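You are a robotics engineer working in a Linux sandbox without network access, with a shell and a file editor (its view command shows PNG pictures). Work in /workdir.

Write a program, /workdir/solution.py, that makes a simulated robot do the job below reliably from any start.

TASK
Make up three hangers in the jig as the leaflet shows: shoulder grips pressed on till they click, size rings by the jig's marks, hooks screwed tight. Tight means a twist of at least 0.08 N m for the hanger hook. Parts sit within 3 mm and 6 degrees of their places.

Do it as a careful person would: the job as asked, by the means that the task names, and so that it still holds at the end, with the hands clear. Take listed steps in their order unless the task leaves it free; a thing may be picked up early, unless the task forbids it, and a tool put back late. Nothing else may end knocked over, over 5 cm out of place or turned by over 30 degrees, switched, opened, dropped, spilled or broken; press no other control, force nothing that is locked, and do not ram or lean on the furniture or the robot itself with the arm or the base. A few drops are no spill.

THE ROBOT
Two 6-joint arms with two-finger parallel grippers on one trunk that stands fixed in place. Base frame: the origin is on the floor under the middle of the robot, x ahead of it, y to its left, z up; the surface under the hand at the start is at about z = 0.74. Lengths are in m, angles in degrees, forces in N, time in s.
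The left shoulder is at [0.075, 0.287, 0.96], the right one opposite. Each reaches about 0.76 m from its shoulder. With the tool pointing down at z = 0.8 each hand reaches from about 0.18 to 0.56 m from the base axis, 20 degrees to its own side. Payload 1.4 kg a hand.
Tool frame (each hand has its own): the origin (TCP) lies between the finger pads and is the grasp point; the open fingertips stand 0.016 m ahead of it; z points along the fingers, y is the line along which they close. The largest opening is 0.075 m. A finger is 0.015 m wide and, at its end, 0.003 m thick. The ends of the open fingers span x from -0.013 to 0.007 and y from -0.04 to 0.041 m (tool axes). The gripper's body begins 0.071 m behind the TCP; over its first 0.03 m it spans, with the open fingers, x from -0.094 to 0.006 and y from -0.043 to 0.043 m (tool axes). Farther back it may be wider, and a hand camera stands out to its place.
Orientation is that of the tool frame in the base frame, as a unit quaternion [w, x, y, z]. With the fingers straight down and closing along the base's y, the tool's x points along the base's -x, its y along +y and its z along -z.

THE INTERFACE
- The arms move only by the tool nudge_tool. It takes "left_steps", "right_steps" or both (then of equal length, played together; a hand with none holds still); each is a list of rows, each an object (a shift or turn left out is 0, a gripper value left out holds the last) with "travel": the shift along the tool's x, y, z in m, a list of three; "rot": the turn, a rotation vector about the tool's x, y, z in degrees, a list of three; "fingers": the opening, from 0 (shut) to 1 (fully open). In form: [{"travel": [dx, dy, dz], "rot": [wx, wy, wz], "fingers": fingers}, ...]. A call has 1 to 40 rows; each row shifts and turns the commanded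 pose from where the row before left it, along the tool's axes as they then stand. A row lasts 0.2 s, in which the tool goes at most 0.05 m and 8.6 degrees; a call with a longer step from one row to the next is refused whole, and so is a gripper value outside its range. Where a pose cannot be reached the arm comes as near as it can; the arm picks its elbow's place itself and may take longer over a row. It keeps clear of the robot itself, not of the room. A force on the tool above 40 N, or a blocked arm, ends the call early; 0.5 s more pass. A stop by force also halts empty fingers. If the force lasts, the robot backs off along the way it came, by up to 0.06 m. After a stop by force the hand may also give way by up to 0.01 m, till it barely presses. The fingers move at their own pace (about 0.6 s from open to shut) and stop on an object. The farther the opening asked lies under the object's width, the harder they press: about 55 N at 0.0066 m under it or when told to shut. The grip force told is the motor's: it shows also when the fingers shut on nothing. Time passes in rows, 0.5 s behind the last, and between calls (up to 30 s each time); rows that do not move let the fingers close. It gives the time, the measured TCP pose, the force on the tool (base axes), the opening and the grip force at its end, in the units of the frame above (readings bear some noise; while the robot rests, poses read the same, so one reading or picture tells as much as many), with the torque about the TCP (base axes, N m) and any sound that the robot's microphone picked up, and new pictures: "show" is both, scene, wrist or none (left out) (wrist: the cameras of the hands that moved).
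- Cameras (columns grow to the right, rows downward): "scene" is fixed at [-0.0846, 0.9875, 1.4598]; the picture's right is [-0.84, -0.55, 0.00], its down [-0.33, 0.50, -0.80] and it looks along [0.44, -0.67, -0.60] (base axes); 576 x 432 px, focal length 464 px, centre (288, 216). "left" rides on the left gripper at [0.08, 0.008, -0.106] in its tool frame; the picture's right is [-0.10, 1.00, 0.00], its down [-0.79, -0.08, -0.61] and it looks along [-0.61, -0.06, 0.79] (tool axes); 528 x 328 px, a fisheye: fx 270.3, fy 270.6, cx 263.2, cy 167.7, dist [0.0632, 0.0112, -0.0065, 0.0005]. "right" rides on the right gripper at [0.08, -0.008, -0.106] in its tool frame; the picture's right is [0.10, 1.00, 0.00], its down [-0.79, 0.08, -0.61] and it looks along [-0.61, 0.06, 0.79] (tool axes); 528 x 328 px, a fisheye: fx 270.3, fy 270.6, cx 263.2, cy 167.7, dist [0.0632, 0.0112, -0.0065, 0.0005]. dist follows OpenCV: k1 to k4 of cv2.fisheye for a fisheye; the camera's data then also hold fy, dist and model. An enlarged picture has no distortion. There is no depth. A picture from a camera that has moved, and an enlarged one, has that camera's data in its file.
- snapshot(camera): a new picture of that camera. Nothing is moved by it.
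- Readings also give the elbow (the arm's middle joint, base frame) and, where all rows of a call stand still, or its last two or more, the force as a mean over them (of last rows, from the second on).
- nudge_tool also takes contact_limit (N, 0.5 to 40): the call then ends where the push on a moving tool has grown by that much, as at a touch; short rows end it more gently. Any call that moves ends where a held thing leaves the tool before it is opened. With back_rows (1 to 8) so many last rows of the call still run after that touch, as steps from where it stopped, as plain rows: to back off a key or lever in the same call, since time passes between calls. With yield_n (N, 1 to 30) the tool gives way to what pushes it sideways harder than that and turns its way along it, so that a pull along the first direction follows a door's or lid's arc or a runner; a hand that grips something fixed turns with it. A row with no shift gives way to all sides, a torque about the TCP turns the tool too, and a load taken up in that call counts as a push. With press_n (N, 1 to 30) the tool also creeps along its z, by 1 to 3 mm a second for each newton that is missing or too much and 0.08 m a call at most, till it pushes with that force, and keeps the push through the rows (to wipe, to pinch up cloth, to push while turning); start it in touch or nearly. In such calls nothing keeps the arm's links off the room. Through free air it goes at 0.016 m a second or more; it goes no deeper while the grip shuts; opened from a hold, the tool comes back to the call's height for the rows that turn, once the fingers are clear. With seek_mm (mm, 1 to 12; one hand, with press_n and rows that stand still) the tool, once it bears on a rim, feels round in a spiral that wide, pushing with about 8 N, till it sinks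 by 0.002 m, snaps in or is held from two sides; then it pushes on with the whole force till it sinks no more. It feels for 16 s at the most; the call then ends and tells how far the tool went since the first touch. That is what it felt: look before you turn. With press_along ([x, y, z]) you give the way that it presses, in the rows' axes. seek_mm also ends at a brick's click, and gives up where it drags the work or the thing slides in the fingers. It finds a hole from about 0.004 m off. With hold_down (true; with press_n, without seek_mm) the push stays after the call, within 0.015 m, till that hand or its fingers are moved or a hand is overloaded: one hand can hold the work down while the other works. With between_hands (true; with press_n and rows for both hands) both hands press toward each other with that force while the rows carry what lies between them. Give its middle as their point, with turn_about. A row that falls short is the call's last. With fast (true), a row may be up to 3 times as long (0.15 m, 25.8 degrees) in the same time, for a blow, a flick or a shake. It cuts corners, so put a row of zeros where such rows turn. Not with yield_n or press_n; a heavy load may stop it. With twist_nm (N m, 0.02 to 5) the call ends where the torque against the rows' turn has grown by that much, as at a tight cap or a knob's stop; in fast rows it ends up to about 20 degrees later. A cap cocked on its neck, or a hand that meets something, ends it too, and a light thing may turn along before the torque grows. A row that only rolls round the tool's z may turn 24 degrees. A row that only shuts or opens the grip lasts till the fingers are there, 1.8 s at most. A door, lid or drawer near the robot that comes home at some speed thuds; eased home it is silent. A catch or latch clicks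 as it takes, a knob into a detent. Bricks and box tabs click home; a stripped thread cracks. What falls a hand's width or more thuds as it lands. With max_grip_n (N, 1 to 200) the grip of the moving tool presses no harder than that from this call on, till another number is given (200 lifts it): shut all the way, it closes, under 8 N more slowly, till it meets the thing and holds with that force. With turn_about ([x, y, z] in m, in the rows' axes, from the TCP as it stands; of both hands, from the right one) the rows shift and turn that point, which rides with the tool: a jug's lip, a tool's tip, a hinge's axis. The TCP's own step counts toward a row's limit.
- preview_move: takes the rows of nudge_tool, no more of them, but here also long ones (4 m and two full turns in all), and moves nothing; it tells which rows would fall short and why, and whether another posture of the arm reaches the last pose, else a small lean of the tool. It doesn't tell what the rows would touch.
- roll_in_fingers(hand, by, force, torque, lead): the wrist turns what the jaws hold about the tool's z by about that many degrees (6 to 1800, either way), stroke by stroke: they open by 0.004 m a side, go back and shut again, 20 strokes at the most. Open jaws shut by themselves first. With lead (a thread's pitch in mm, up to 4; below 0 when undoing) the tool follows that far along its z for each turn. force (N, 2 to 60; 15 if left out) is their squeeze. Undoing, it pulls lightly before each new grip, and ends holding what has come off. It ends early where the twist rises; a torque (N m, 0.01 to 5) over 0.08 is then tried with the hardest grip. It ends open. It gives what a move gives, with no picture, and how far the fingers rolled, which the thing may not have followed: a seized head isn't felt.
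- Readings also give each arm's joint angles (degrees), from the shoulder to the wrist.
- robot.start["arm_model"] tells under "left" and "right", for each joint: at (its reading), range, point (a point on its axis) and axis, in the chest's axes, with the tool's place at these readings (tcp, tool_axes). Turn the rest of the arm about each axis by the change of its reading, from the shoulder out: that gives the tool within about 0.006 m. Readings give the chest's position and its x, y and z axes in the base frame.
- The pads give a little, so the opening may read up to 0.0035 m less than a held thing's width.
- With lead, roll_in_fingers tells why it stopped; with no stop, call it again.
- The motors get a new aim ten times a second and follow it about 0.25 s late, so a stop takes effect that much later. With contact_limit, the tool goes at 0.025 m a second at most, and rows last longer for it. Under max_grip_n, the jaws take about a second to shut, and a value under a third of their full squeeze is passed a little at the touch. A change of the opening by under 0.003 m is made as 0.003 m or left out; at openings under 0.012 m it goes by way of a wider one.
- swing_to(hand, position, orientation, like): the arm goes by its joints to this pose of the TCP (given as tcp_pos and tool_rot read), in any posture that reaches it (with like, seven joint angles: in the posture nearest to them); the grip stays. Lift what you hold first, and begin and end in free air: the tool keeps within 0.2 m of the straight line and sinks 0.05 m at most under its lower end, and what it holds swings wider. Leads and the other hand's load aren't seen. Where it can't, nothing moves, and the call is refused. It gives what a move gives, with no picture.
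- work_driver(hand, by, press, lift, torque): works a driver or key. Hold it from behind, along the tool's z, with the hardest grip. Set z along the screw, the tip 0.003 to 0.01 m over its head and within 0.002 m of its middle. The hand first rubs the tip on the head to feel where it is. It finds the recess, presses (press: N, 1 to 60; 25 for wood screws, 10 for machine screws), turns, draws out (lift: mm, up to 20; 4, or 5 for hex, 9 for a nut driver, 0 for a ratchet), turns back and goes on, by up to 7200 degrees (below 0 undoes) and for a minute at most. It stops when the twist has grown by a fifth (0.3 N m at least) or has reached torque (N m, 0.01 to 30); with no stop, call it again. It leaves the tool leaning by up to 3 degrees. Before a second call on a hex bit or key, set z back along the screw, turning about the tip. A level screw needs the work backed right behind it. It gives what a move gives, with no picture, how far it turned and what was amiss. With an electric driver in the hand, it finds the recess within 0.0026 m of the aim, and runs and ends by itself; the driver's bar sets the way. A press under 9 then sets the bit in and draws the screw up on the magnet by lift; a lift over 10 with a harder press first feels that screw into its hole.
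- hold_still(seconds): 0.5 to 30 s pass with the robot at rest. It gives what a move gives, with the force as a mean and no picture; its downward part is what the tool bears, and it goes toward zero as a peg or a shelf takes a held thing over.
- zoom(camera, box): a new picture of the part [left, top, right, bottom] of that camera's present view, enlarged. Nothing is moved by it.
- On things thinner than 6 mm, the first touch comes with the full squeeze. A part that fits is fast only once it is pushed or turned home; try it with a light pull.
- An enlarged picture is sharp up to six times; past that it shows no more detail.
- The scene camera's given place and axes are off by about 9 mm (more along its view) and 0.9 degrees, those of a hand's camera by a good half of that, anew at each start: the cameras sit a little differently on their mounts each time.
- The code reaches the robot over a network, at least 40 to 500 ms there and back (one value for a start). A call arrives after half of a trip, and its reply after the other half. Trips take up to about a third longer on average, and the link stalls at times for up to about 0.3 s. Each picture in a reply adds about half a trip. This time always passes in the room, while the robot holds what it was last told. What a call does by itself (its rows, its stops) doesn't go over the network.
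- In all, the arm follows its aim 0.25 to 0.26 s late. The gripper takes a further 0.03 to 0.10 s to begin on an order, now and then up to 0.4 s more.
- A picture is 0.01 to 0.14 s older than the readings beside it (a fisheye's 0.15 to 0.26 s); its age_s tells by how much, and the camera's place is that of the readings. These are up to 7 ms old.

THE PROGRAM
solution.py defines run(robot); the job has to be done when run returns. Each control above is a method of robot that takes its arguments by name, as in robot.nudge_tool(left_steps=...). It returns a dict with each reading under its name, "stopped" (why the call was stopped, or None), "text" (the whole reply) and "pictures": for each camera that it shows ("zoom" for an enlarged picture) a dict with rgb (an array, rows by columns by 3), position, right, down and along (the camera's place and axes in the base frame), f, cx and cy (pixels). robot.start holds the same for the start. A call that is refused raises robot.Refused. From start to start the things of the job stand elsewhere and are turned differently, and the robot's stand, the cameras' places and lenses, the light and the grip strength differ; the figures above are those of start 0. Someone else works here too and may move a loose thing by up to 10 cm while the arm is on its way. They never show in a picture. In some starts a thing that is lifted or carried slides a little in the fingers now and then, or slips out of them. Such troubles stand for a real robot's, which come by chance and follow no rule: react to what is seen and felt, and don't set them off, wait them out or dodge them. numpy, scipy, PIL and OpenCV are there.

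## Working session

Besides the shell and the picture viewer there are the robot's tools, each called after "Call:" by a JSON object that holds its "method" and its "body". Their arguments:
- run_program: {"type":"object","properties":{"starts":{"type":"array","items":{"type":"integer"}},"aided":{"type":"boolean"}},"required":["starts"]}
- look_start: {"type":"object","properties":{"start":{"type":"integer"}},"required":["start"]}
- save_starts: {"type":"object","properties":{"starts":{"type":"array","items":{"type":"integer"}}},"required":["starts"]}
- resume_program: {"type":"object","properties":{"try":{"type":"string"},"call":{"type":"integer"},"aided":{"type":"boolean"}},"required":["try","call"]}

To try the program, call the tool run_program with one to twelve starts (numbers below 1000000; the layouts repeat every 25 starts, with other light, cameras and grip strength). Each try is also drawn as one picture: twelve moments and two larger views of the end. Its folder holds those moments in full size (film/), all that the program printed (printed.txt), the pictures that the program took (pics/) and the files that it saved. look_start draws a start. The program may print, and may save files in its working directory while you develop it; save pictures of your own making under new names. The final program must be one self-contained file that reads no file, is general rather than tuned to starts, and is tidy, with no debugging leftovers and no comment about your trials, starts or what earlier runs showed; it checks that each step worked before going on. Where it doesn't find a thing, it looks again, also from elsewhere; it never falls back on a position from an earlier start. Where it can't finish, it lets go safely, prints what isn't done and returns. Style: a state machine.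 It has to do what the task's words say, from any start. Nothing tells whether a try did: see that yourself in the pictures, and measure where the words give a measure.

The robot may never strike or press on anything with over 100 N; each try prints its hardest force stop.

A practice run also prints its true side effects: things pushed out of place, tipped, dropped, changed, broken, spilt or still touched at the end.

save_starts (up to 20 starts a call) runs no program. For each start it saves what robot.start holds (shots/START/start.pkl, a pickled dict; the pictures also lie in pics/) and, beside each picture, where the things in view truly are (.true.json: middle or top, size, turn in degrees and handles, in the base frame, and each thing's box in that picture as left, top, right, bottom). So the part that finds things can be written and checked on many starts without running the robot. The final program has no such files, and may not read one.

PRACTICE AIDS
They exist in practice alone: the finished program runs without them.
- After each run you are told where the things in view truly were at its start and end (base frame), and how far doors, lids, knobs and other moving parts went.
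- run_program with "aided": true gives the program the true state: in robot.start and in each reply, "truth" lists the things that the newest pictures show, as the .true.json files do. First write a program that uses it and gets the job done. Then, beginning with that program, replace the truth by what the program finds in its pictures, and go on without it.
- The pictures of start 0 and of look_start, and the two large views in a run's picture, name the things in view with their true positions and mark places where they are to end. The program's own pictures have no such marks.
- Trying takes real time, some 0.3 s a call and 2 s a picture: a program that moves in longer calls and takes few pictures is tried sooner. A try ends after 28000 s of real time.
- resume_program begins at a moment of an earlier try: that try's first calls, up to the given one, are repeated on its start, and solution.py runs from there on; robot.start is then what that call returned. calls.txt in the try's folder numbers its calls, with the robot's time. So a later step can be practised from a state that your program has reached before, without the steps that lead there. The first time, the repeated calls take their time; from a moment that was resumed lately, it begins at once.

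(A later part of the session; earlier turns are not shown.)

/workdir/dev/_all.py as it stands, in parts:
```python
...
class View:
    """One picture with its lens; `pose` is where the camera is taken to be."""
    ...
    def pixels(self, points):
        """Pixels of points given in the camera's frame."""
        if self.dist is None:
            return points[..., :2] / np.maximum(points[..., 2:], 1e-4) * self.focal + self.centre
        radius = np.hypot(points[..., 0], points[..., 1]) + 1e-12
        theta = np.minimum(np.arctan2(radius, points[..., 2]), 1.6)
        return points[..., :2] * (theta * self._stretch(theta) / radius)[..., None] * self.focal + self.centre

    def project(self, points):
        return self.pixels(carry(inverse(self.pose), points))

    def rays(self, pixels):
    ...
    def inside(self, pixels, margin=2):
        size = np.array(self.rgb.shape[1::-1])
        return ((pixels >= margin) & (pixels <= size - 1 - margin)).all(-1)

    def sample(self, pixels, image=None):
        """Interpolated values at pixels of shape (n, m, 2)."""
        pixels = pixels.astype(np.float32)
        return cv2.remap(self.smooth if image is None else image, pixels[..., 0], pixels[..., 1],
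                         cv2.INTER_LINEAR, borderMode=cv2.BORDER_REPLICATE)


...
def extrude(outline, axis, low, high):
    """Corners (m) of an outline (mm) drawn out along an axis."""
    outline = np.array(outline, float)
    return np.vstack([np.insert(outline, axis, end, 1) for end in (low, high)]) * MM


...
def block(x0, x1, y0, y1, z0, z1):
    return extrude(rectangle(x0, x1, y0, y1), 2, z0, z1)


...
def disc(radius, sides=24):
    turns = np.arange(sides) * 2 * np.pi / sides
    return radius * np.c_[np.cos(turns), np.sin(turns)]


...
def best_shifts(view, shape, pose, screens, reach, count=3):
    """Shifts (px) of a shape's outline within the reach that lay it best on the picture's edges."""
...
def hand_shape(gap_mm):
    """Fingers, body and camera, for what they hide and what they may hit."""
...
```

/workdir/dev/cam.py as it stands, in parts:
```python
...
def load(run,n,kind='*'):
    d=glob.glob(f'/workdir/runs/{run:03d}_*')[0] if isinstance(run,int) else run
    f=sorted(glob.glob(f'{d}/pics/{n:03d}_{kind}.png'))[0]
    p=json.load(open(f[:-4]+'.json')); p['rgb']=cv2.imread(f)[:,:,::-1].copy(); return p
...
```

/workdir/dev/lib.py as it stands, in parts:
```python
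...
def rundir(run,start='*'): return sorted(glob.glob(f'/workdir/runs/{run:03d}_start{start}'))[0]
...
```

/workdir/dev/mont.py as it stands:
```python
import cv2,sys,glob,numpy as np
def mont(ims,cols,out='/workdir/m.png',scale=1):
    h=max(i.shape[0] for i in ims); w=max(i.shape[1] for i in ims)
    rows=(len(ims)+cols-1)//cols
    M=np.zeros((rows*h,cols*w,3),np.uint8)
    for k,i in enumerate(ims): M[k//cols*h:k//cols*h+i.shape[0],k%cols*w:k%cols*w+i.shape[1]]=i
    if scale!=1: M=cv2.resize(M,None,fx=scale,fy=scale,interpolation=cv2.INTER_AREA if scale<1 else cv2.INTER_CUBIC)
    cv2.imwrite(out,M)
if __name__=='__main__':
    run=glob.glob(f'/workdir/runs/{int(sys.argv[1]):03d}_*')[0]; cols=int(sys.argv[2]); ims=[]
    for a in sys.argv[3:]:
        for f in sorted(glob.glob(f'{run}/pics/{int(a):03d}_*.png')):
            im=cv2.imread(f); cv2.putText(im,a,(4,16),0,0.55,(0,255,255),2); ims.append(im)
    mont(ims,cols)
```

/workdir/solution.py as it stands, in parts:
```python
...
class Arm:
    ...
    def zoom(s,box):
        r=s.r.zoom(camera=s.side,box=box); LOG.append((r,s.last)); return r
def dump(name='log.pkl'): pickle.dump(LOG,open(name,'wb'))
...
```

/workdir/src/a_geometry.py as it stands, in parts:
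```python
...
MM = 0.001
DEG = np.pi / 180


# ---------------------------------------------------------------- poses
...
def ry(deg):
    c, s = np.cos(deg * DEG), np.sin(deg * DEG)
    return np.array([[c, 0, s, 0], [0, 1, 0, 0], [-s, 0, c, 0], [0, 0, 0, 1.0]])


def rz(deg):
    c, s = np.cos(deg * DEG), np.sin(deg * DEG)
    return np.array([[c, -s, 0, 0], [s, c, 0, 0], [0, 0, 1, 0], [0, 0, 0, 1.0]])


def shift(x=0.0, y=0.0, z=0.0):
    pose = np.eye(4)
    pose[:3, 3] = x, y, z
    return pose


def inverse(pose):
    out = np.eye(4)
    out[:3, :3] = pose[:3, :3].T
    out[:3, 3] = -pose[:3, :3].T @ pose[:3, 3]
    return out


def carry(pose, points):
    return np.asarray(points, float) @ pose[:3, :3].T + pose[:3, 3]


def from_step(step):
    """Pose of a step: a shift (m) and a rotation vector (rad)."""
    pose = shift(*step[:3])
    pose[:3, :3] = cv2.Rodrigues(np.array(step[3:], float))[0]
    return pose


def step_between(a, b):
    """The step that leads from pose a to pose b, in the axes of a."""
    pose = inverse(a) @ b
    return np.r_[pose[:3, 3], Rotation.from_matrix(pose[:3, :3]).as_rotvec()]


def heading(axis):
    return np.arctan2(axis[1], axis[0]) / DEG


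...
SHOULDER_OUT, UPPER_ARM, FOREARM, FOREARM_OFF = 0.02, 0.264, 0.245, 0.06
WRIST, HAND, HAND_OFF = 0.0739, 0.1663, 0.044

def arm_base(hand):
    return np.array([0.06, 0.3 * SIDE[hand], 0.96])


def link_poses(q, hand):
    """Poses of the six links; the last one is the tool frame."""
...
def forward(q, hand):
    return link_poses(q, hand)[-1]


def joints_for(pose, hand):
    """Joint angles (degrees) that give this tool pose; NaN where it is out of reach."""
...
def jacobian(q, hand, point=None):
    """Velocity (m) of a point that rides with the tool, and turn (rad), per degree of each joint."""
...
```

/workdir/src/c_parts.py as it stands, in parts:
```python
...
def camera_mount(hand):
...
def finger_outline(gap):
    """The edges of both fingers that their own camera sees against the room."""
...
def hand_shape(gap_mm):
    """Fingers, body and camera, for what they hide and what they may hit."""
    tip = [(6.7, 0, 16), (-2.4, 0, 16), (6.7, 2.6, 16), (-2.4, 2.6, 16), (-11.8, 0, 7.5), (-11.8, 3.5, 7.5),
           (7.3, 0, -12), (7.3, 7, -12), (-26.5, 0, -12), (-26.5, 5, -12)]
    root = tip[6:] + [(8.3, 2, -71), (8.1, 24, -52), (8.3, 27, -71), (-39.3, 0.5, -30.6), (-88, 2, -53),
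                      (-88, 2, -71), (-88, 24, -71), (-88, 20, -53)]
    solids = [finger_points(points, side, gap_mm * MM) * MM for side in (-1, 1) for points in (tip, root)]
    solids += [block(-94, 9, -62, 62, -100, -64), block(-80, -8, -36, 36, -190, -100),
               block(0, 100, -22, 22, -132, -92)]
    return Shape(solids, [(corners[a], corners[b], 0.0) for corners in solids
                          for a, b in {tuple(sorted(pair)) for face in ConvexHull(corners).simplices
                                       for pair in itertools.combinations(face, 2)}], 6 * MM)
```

View /workdir/m.png

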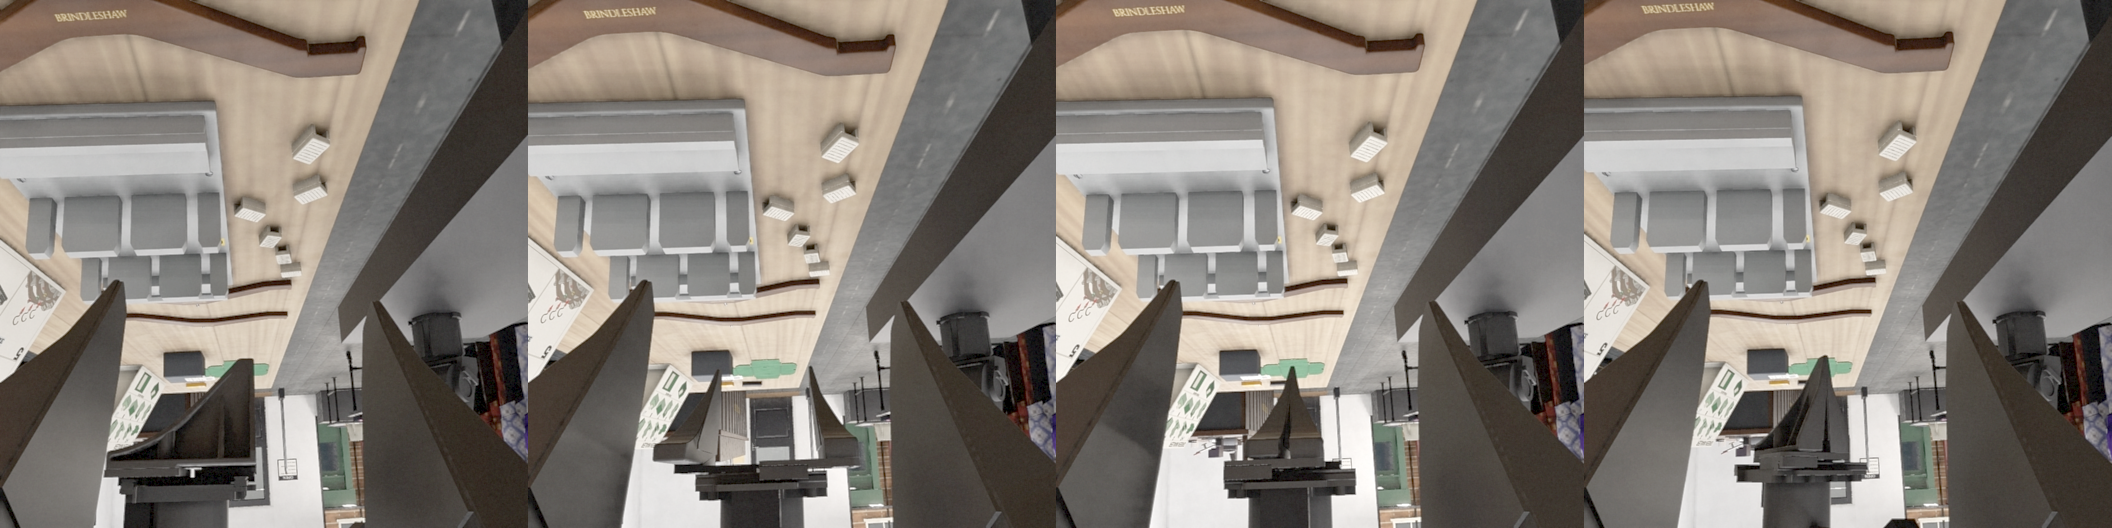

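```bash
cd /workdir && python3 - <<'EOF'
s=open('src/c_parts.py').read()
s=s.replace("""    solids += [block(-94, 9, -62, 62, -100, -64), block(-80, -8, -36, 36, -190, -100),
               block(0, 100, -22, 22, -132, -92)]
""","""    rail = max(46, gap_mm / 2 + 25)
    solids += [block(-94, 9, -rail, rail, -96, -64), extrude(disc(33, 8) - [44, 0], 2, -200, -96),
               block(0, 102, -24, 24, -134, -90)]
""")
open('src/c_parts.py','w').write(s)
s=open('src/a_geometry.py').read()
s=s.replace("WRIST, HAND, HAND_OFF = 0.0739, 0.1663, 0.044","WRIST, HAND, HAND_OFF = 0.07404, 0.16625, 0.044")
s=s.replace('''def heading(axis):''','''def step_map(pose):
    """Turns a small step in a pose's axes into the same motion in its parent's axes."""
    turn, place = pose[:3, :3], pose[:3, 3]
    return np.block([[turn, np.cross(place, turn.T).T], [np.zeros((3, 3)), turn]])


def raised(pose, height):
    return shift(z=height) @ pose


def aimed(azimuth, tilt):
    """Tool axes: fingers down, then leaning out toward the azimuth with the camera trailing."""
    return rz(azimuth) @ ry(180 - tilt)


def heading(axis):''')
s=s.replace("DEG = np.pi / 180\n","DEG = np.pi / 180\nMM_DEG = np.array([MM, MM, MM, DEG, DEG, DEG])\n")
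s+='''

def gravity_torques(q, hand):
    links, torques = link_poses(q, hand), np.zeros(6)
    for k, mass, middle in LINK_MASSES:
        torques[:k + 1] -= 9.81 * mass * jacobian(q, hand, carry(links[k], middle))[2, :k + 1] / DEG
    return torques
'''
s=s.replace("WRIST, HAND, HAND_OFF = 0.07404, 0.16625, 0.044\n","""WRIST, HAND, HAND_OFF = 0.07404, 0.16625, 0.044
LINK_MASSES = ((1, 1.3, (0, 0, 0.13)), (2, 1.0, (-0.04, 0, 0.12)), (3, 0.45, (0, 0, 0.05)),
               (4, 0.4, (0, 0, 0.02)), (5, 0.7, (-0.04, 0, -0.09)))
""")
open('src/a_geometry.py','w').write(s)
EOF
cat > src/d_calibration.py <<'EOF'


# ---------------------------------------------------------------- where an arm truly is

class Calibration:
    """A Kalman filter for the gap between an arm's joint readings and its true pose.

    The rows of the state are, per joint: offset, backlash, sag per N m, play under gravity;
    then as steps in mm and degrees: the base's error, the tool's error, and a local error
    that fades as the arm moves on.
    """
    MEAN = np.array([[0, 0, 0, 2.5, 0, 0], [-0.1, -0.07, 0, 0, -0.07, -0.07], [0, 0, 0, 0.6, 0, 0],
                     [0, 0, 0, 0.35, 0, 0], [0] * 6, [0] * 6, [0] * 6], float)
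    DOUBT = np.array([[1.5, 1.5, 1.5, 2, 3, 3], [0.05] * 6, [0, 0.08, 0.08, 0.4, 0.3, 0], [0, 0, 0, 0.25, 0.08, 0],
                      [25, 25, 8, 0.8, 0.8, 2], [1, 1, 1, 0.4, 0.4, 0.4], [0.7, 0.7, 0.7, 0.1, 0.1, 0.1]])
    PICTURE_NOISE = np.array([0.15, 0.15, 0.15, 0.03, 0.03, 0.03]) * MM_DEG
    FADE = 40.0

    def __init__(self, hand):
        self.hand, self.state = hand, self.MEAN.copy()
        self.covariance = np.diag(self.DOUBT.ravel() ** 2)

    def _terms(self, q, trend):
        torques = gravity_torques(q, self.hand)
        return np.array([np.ones(6), trend, torques, np.tanh(torques / 0.05)])

    def base_error(self):
        base = shift(*arm_base(self.hand))
        return base @ from_step(self.state[4] * MM_DEG) @ inverse(base)

    def _tool_error(self):
        return from_step((self.state[5] + self.state[6]) * MM_DEG)

    def _joint_error(self, q, trend):
        return (self.state[:4] * self._terms(q, trend)).sum(0)

    def links(self, q, trend=np.zeros(6)):
        base = self.base_error()
        links = [base @ link for link in link_poses(q + self._joint_error(q, trend), self.hand)]
        return links[:-1] + [links[-1] @ self._tool_error()]

    def tool(self, q, trend=np.zeros(6)):
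        return self.links(q, trend)[-1]

    def joints(self, pose, trend=np.zeros(6)):
        """The readings at which the tool has this pose; NaN where it is out of reach."""
        true = joints_for(inverse(self.base_error()) @ pose @ inverse(self._tool_error()), self.hand)
        return true if np.isnan(true[0]) else true - self._joint_error(true - self.state[0], trend)

    def sensitivity(self, q, trend):
        """The tool's step per unit of each entry of the state."""
        true = q + self._joint_error(q, trend)
        tool = forward(true, self.hand)
        per_joint = np.kron(np.eye(2), tool[:3, :3].T) @ jacobian(true, self.hand)
        per_base = step_map(inverse(tool) @ shift(*arm_base(self.hand))) * MM_DEG
        return np.hstack([per_joint * term for term in self._terms(q, trend)] + [per_base] + [np.diag(MM_DEG)] * 2)

    def fade(self, travel):
        keep = np.r_[np.ones(36), np.full(6, np.exp(-travel / self.FADE))]
        self.state = self.state * keep.reshape(7, 6)
        self.covariance = self.covariance * np.outer(keep, keep) + np.diag((1 - keep ** 2) * self.DOUBT.ravel() ** 2)

    def _seen_from(self, q, trend, pose):
        to_thing = step_map(inverse(pose) @ self.tool(q, trend))
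        slope = -to_thing @ self.sensitivity(q, trend)
        return slope, slope @ self.covariance @ slope.T + to_thing @ np.diag(self.PICTURE_NOISE ** 2) @ to_thing.T

    def doubt(self, q, trend, pose):
        """Covariance of where a thing at this pose will seem to be, in the thing's axes."""
        return self._seen_from(q, trend, pose)[1]

    def learn(self, q, trend, pose, fit):
        """Takes in a fit, made with `doubt`, of a thing that truly has this pose."""
        slope, doubt = self._seen_from(q, trend, pose)
        gain = self.covariance @ slope.T @ np.linalg.inv(doubt)
        self.state = self.state + (gain @ step_between(pose, fit.pose)).reshape(7, 6)
        self.covariance = self.covariance - gain @ (doubt - fit.covariance) @ gain.T
EOF
cd dev && cat > t23.py <<'EOF'
from pfit import *
def handeye(v,h):
    S=finger_outline(.075); v.pose=camera_mount(h); along=v.pose[:3,2]; dbt=[.008]*3+[.01]*3; fits=[]
    for d in(-10,0,10):
        g=shift(*along*d*MM)
        for mid,off in best_shifts(v,S,g,(),45,2): fits.append(Fit(S,[v],np.eye(4),dbt,(),(6,4,2),shift(*(v.rays(mid+off)-v.rays(mid))*(.13+d*MM))@g))
    return inverse(max(fits,key=lambda f:f.support).pose)@camera_mount(h)
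for st,J0 in((0,(.4457,.2187)),(1,(.596,.068))):
    out=pickle.load(open(f'cal{st}.pkl','rb')); s=pickle.load(open(f'../shots/{st}/start.pkl','rb')); jig=shift(*J0,.74)
    for h in('left','right'):
        cam=handeye(View(s['pictures'][h]),h); c=Calibration(h); E=[]; last=None; Z=[]
        for o in out:
            if o['hand']!=h or o['sup'][0]<.7: continue
            q=o['qr']; tr=np.tanh((o['qr']-o['qa'])/2)
            if last is not None: c.fade(abs(q-last).max())
            last=q
            seen=c.tool(q,tr)@cam@inverse(o['Cz']); D=c.doubt(q,tr,jig); I=o['Iz']
            class f: pass
            f.covariance=np.linalg.inv(I+np.linalg.inv(D)); e=step_between(jig,seen); f.pose=jig@from_step(f.covariance@I@e)
            E.append(step_between(c.tool(q,tr),jig@o['Cz']@inverse(cam))/U); Z.append(e@np.linalg.solve(D+np.linalg.inv(I),e))
            c.learn(q,tr,jig,f)
        E=np.array(E); print(st,h,'pos err',np.linalg.norm(E[:12,:3],axis=1),'late',np.sqrt((E[12:]**2).mean(0)),'chi',np.mean(Z[:6]).round(1),np.mean(Z[6:]).round(1)); print(c.state)
EOF
python3 t23.py
```

```text
0 left pos err [12.77  4.67  0.98  1.18  1.28  0.9   1.31  0.67  1.32  1.29  0.67  1.22] late [0.59 0.4  0.46 0.1  0.08 0.08] chi 2.9 2.4
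[[ 0.17  0.46  0.28  2.7   1.79  2.1 ]
 [-0.11 -0.07  0.   -0.06 -0.07 -0.05]
 [ 0.    0.06  0.02  0.38  0.45  0.  ]
 [ 0.    0.    0.    0.1   0.1   0.  ]
 [13.09 -1.8  -3.75  0.02 -1.36 -0.3 ]
 [-0.75 -0.05 -0.52  0.03 -0.18 -0.03]
 [-0.01 -0.07  0.05 -0.05  0.    0.03]]
0 right pos err [11.    4.99  1.8   1.24  5.64  1.3   1.95  0.21  0.69  1.07  1.24  0.91] late [0.46 0.54 0.56 0.08 0.09 0.07] chi 4.5 2.3
[[-0.05 -0.1  -0.02  2.73 -0.66  2.08]
 [-0.14 -0.07  0.03 -0.   -0.06 -0.09]
 [ 0.    0.05 -0.03  0.4   0.06  0.  ]
 [ 0.    0.    0.    0.35  0.07  0.  ]
 [11.48 -3.03 -5.34 -0.36 -0.72 -0.1 ]
 [-1.1  -0.26 -0.24  0.17 -0.07  0.07]
 [-0.09  0.08 -0.11 -0.04 -0.    0.01]]
1 left pos err [12.65  1.17  5.89  2.56  0.23  1.06  1.5   2.74  1.4   0.52  1.49  0.85] late [0.96 0.83 0.58 0.12 0.1  0.11] chi 4.4 5.1
[[ -0.13  -0.34  -0.42   4.91  -0.76  -2.36]
 [ -0.09  -0.1    0.    -0.01  -0.09  -0.07]
 [  0.     0.07  -0.08   0.61   0.3    0.  ]
 [  0.     0.     0.     0.48   0.11   0.  ]
 [ 18.32  -2.6  -10.2    0.02  -0.52   0.23]
 [ -0.85  -0.08   0.25   0.02  -0.07   0.05]
 [  0.93   0.75  -0.18  -0.06   0.01  -0.07]]
1 right pos err [14.71  2.22  2.37  0.88  1.63  3.34  1.58  1.51  0.96  1.4   1.12  0.75] late [1.55 1.33 0.7  0.13 0.12 0.13] chi 2.9 7.9
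[[ 0.17  0.06 -1.57  3.96  2.25 -0.32]
 [-0.11 -0.07  0.03 -0.02 -0.07 -0.08]
 [ 0.    0.05 -0.05  0.8   0.28  0.  ]
 [ 0.    0.    0.    0.37  0.06  0.  ]
 [11.7   0.27 -7.61  0.   -0.18  0.31]
 [-0.12 -0.4   0.49  0.3  -0.14  0.04]
 [ 0.16 -0.56 -0.62 -0.05  0.03 -0.05]]
```

```bash
cd /workdir && cat > src/e_arm.py <<'EOF'


# ---------------------------------------------------------------- driving an arm

FRICTION_LAG = np.array([0.18, 1.25, 0.77, 0.6, 0.63, 0.6])
STIFFNESS = np.array([80, 80, 80, 10, 10, 10]) * DEG
FULL_GAP = 0.075


class Trouble(Exception):
    """A step did not go as planned."""


class Arm:
    """One arm: its readings, its calibration, and moves planned in joint space."""

    def __init__(self, robot, hand):
        self.robot, self.hand = robot, hand
        self.model, self.camera = Calibration(hand), camera_mount(hand)
        self.q, self.trend = np.delete(robot.start[hand + '_joint angles'], 2), np.zeros(6)
        self.aim = None
        self.load = self.hold = None
        self.read(robot.start)

    def read(self, reply):
        """Takes in a reply; the joint and pose readings together are finer than either."""
        q = np.delete(reply[self.hand + '_joint angles'], 2)
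        miss = reply[self.hand + '_tcp_pos'] - forward(q, self.hand)[:3, 3]
        slope = jacobian(q, self.hand)[:3]
        q = q + slope.T @ np.linalg.solve(slope @ slope.T + np.eye(3) * (2.5 * MM) ** 2, miss)
        change = q - self.q
        self.trend = np.clip(self.trend + change / 0.15, -1, 1)
        self.model.fade(abs(change).max())
        self.q, self.reply = q, reply
        self.gap, self.force = reply[self.hand + '_finger_gap'], np.array(reply[self.hand + '_force'])
        return reply

    @property
    def tool(self):
        return self.model.tool(self.q, self.trend)

    def joints(self, pose):
        return self.model.joints(pose, self.trend)

    def rest(self, seconds=0.5):
        return self.read(self.robot.hold_still(seconds=seconds))

    def sync(self):
        """Makes the commanded pose known again by naming it outright."""
        pose = forward(self.q, self.hand)
        x, y, z, w = Rotation.from_matrix(pose[:3, :3]).as_quat()
        self.read(self.robot.swing_to(hand=self.hand, position=pose[:3, 3].tolist(), orientation=[w, x, y, z],
                                      like=np.insert(self.q, 2, 0).tolist()))
        self.aim = joints_for(pose, self.hand)

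    def _call(self, rows, **options):
        reply = self.read(self.robot.nudge_tool(**{self.hand + '_steps': rows}, **options))
        if reply['stopped']:
            self.aim = self.q.copy()
        return reply

    def drive(self, aims, pace=1.0, dwell=0, **options):
        """Commands these joint angles in turn. Pace 1 is full speed; `dwell` adds rows at rest."""
        rows, pose = [], forward(self.aim, self.hand)
        for aim in aims:
            whole = step_between(pose, forward(aim, self.hand))
            size = max(np.linalg.norm(whole[:3]) / 0.04, np.linalg.norm(whole[3:]) / (7 * DEG),
                       abs(aim - self.aim).max() / 6)
            for q in np.linspace(self.aim, aim, int(size / pace) + 2)[1:]:
                last, pose = pose, forward(q, self.hand)
                step = step_between(last, pose)
                rows.append({'travel': step[:3].tolist(), 'rot': (step[3:] / DEG).tolist()})
            self.aim = np.array(aim, float)
        rows += [{}] * dwell
        for first in range(0, len(rows), 40):
            reply = self._call(rows[first:first + 40], **options)
            if reply['stopped']:
                break
        return reply

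    def move(self, path, pace=1.0, **options):
        """Takes the joints along a path, each aimed ahead by what friction will hold it back."""
        aims, last = [], self.q
        for q in path:
            aims.append(q + FRICTION_LAG * np.clip((q - last) / 0.15, -1, 1))
            last = q
        return self.drive(aims, pace, **options)

    def fingers(self, gap, force=200):
        return self._call([{'fingers': float(np.clip(gap / FULL_GAP, 0, 1))}], max_grip_n=force)

    def look(self, point=None, radius=0.0):
        """A picture from the hand's camera: whole, or enlarged about a ball in the room."""
        pose = self.tool @ self.camera
        if point is None:
            view = View(self.robot.snapshot(camera=self.hand)['pictures'][self.hand])
        else:
            lens = View(self.robot.start['pictures'][self.hand])
            local = carry(inverse(pose), point)
            half = np.clip(lens.focal[0] * np.arctan2(radius, np.linalg.norm(local)), 40, 163)
            middle = np.clip(lens.pixels(local), half, np.array(lens.rgb.shape[1::-1]) - half)
            box = np.r_[middle - half, middle + half].round().astype(int).tolist()
            view = View(self.robot.zoom(camera=self.hand, box=box)['pictures']['zoom'])
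        view.pose = pose
        return view

    def screen(self):
        """The hand as something that hides part of its own picture."""
        return hand_shape(round(self.gap / MM)), self.tool
EOF
cat > build.py <<'EOF'
import glob,sys
src=''.join(open(f).read() for f in sorted(glob.glob('/workdir/src/[a-y]_*.py')))
if len(sys.argv)>1: src+='\n\nimport pickle,time\nnp.set_printoptions(precision=2,suppress=True,linewidth=200)\n'+''.join(open(a).read() for a in sys.argv[1:])
else: src+=open('/workdir/src/z_run.py').read()
compile(src,'solution.py','exec'); open('/workdir/solution.py','w').write(src)
EOF
cat > dev/x1.py <<'EOF'
def run(robot):
    a=Arm(robot,'left'); a.sync(); rng=np.random.default_rng(0); log=[]
    for p,tilt in(((.5,.2,.92),35),((.62,.15,.93),55)):
        q=joints_for(shift(*p)@aimed(0,tilt),'left'); a.move([q]); a.drive([a.q])
        for i in range(90):
            mask=np.array([1,1,1,1,1,1]) if i%2 else np.array([0,0,0,1,1,1])
            sg=np.where(abs(q-a.q)>.8,np.sign(q-a.q),rng.choice([-1,1],6)); d=sg*rng.uniform(.05,.7,6)*mask; q0=a.q.copy(); hold=[0,2,4][i%3]
            push=q0+d+FRICTION_LAG*np.sign(d)
            a.drive([push]*(1+hold)+[q0+d]); q1=a.q.copy(); a.rest(1.0)
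            log.append((hold,d,q1-q0,a.q-q0))
    pickle.dump(log,open('log.pkl','wb')); print(a.reply['clock'],a.reply['text'])
EOF
python3 build.py dev/x1.py
```

```text
(no output)
```

Call:
{"method": "run_program", "body": {"starts": [0]}}

```text
start 0: the program ran to its end; ended at 609 s after 365 calls; force stops 0; side effects: none; picture: runs/007_start0/film.png
truly, at the start (base frame, m): hanger bar middle [0.416, 0.489, 0.746], turned -177.0 degrees; red size ring middle [0.272, -0.26, 0.747], turned -74.0 degrees; hanger bar middle [0.413, 0.645, 0.746], turned 174.0 degrees; green size ring middle [0.3, -0.168, 0.747], turned 92.0 degrees; hanger bar middle [0.411, -0.052, 0.746], turned 3.0 degrees; yellow size ring middle [0.319, -0.21, 0.747], turned -114.0 degrees; hanger hook middle [0.57, -0.222, 0.794], turned -92.0 degrees; shoulder grip middle [0.246, 0.37, 0.748], turned -170.0 degrees; shoulder grip middle [0.263, 0.311, 0.748], turned 101.0 degrees; hanger hook middle [0.5, -0.22, 0.794], turned -92.0 degrees; shoulder grip middle [0.285, 0.253, 0.748], turned -109.0 degrees; shoulder grip middle [0.246, 0.145, 0.748], turned -146.0 degrees; hanger hook middle [0.43, -0.218, 0.794], turned -92.0 degrees; shoulder grip middle [0.312, 0.183, 0.748], turned 148.0 degrees; shoulder grip middle [0.256, 0.071, 0.748], turned -119.0 degrees; hook holder middle [0.5, -0.22, 0.751], turned -92.0 degrees
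truly, at the end (base frame, m): hanger bar middle [0.416, 0.489, 0.746], turned -177.0 degrees; red size ring middle [0.272, -0.26, 0.747], turned -74.0 degrees; hanger bar middle [0.413, 0.645, 0.746], turned 174.0 degrees; green size ring middle [0.3, -0.168, 0.747], turned 92.0 degrees; hanger bar middle [0.411, -0.052, 0.746], turned 3.0 degrees; yellow size ring middle [0.319, -0.21, 0.747], turned -114.0 degrees; hanger hook middle [0.57, -0.222, 0.794], turned -92.0 degrees; shoulder grip middle [0.246, 0.37, 0.748], turned -170.0 degrees; shoulder grip middle [0.263, 0.311, 0.748], turned 101.0 degrees; hanger hook middle [0.5, -0.22, 0.794], turned -92.0 degrees; shoulder grip middle [0.285, 0.253, 0.748], turned -109.0 degrees; shoulder grip middle [0.246, 0.145, 0.748], turned -146.0 degrees; hanger hook middle [0.43, -0.218, 0.794], turned -92.0 degrees; shoulder grip middle [0.312, 0.183, 0.748], turned 148.0 degrees; shoulder grip middle [0.256, 0.071, 0.748], turned -119.0 degrees; hanger leaflet middle [0.728, 0.227, 0.873], turned -88.0 degrees
608.7 clock: 608.7
left_tcp_pos: [0.6154, 0.1497, 0.9261]
left_tool_rot: [0.452, -0.002, 0.892, 0.004]
left_force: [-2.2, 0.4, -0.4]
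left_mean force: [-2.25, 0.86, -1.08]
left_ft_torque: [0.0, -0.06, -0.03]
left_finger_gap: 0.075
left_grasp_force: 0.0
left_joint angles: [18.7, 35.1, 0.0, 84.9, 7.8, 105.5, 11.4]
left_elbow: [0.2229, 0.2449, 1.1761]
right_tcp_pos: [0.2964, -0.1521, 0.9865]
right_tool_rot: [0.0, -0.007, 1.0, -0.001]
right_force: [-0.5, -0.4, 0.8]
right_mean force: [-0.04, -0.12, -0.13]
right_ft_torque: [-0.01, 0.03, 0.02]
right_finger_gap: 0.075
right_grasp_force: 0.0
right_joint angles: [28.0, 9.9, 0.0, 92.3, 77.8, 90.1, 27.2]
right_elbow: [0.118, -0.269, 1.22]
chest position: [0.0001, 0.0, 0.96]
chest axes: [[1.0, 0.0, 0.0], [0.0, 1.0, 0.0], [0.0, 0.0, 1.0]]
```

```bash
cd /workdir/dev && cat > t24.py <<'EOF'
from lib import *
L=pickle.load(open(rundir(7)+'/log.pkl','rb')); H=np.array([l[0] for l in L]); d,a,b=[np.array([l[k] for l in L]) for k in(1,2,3)]
for j in range(6):
    for h in(0,2,4):
        m=(H==h)&(d[:,j]!=0); s=np.sign(d[m,j]); A=np.c_[s*0+1,s,d[m,j]]; c=np.linalg.lstsq(A,b[m,j],rcond=None)[0]
        print('J',j+1,'hold',h,c,'res',np.std(b[m,j]-A@c).round(2),'creep',np.std((b-a)[m,j]).round(3))
    m=d[:,j]==0
    if m.any(): print('   idle',np.std(b[m,j]).round(3),np.mean(b[m,j]).round(3))
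im=np.full((600,1500,3),255,np.uint8)
for j in range(6):
    ox,oy=250+500*(j%3),150+300*(j//3); cv2.line(im,(ox-200,oy+100),(ox+200,oy-100),(200,200,200)); cv2.line(im,(ox-200,oy),(ox+200,oy),(200,200,200))
    for k in range(len(L)): cv2.circle(im,(int(ox+d[k,j]*250),int(oy-b[k,j]*125)),2,[(255,0,0),(0,160,0),(0,0,255)][H[k]//2],-1)
mont([im],1)
EOF
python3 t24.py
```

```text
J 1 hold 0 [ 0.04 -0.03  0.69] res 0.08 creep 0.017
J 1 hold 2 [-0.01 -0.07  0.87] res 0.1 creep 0.012
J 1 hold 4 [-0.01 -0.01  0.8 ] res 0.1 creep 0.016
   idle 0.08 -0.001
J 2 hold 0 [-0.    0.01  0.1 ] res 0.05 creep 0.01
J 2 hold 2 [-0.01 -0.04  0.51] res 0.14 creep 0.01
J 2 hold 4 [ 0.04 -0.07  0.78] res 0.18 creep 0.013
   idle 0.029 -0.005
J 3 hold 0 [0.04 0.03 0.29] res 0.15 creep 0.023
J 3 hold 2 [0.04 0.17 0.6 ] res 0.29 creep 0.015
J 3 hold 4 [ 0.02 -0.11  0.93] res 0.18 creep 0.029
   idle 0.036 -0.001
J 4 hold 0 [0.1  0.04 0.24] res 0.09 creep 0.029
J 4 hold 2 [0.17 0.15 0.27] res 0.16 creep 0.016
J 4 hold 4 [0.14 0.07 0.27] res 0.11 creep 0.025
J 5 hold 0 [-0.02 -0.02  0.4 ] res 0.09 creep 0.023
J 5 hold 2 [-0.06 -0.07  0.9 ] res 0.12 creep 0.017
J 5 hold 4 [-0.06 -0.    0.87] res 0.13 creep 0.017
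J 6 hold 0 [-0.01 -0.04  0.56] res 0.09 creep 0.022
J 6 hold 2 [-0.03  0.04  0.84] res 0.12 creep 0.018
J 6 hold 4 [-0.01  0.06  0.88] res 0.14 creep 0.025
```

View /workdir/m.png

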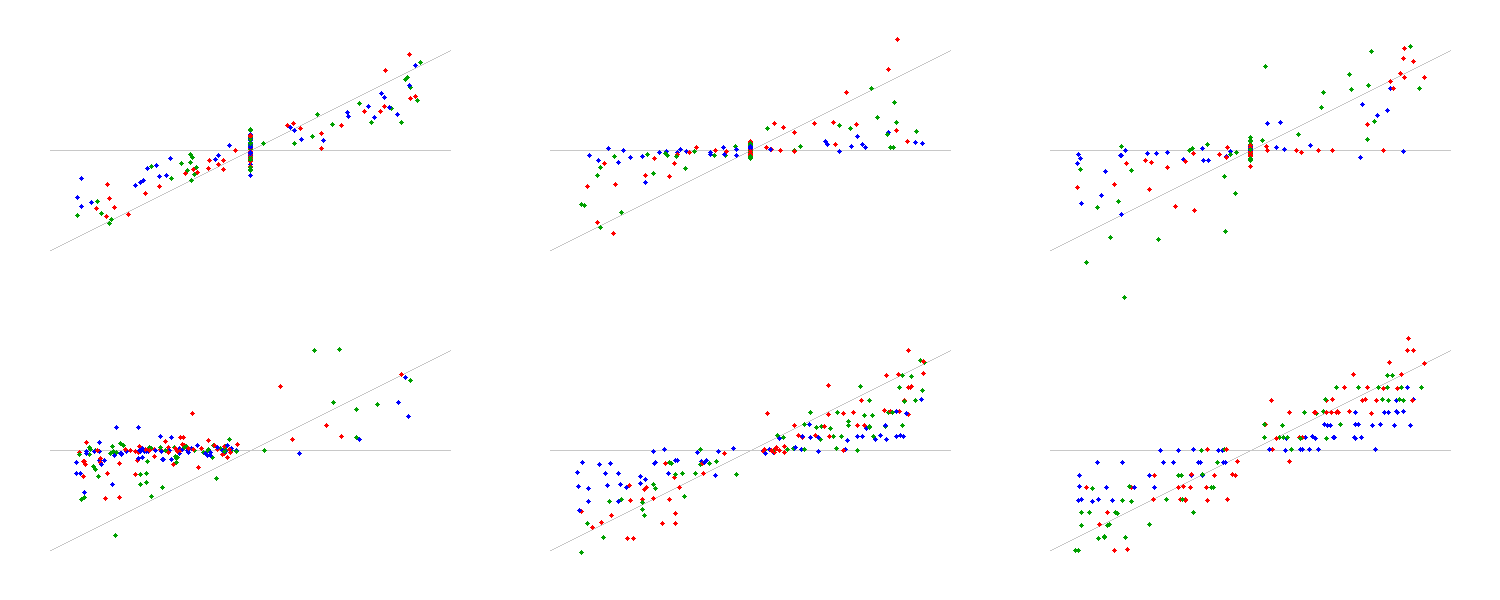

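```bash
cd /workdir/dev && rm -f ../m.png && cat > t25.py <<'EOF'
from pfit import *
ims=[]
for i,h in((0,'left'),(1,'right'),(5,'left'),(10,'right')):
    s=pickle.load(open(f'../shots/{i}/start.pkl','rb')); v=View(s['pictures'][h])
    lg=np.log(v.smooth+6); X,Y=np.meshgrid(np.arange(.3,.7,.004),np.arange(-.4,.4,.004)); px=v.project(np.stack([X,Y,0*X+.74],-1)); ok=v.inside(px)
    c=v.sample(px,lg)[ok]; wood=(c[:,0]-c[:,2]>.15)&(c.mean(1)>4.2); ref=np.median(c[wood],0); print(np.exp(ref)-6,wood.mean())
    d=lg-ref; L=d[...,1]; a=d[...,0]-d[...,1]; b=d[...,2]-d[...,0]
    f=lambda x,k:cv2.applyColorMap(np.clip(128+x*k,0,255).astype(np.uint8),cv2.COLORMAP_JET)
    ims+=[f(L,100),f(a,250),f(b,250)]
mont(ims,3)
EOF
python3 t25.py
```

```text
[156.95 133.   104.18] 0.43635
[180.96 168.83 143.19] 0.5030131530681758
[183.73 161.49 117.74] 0.5557231945282639
[170.09 137.4  106.28] 0.5308953341740227
```

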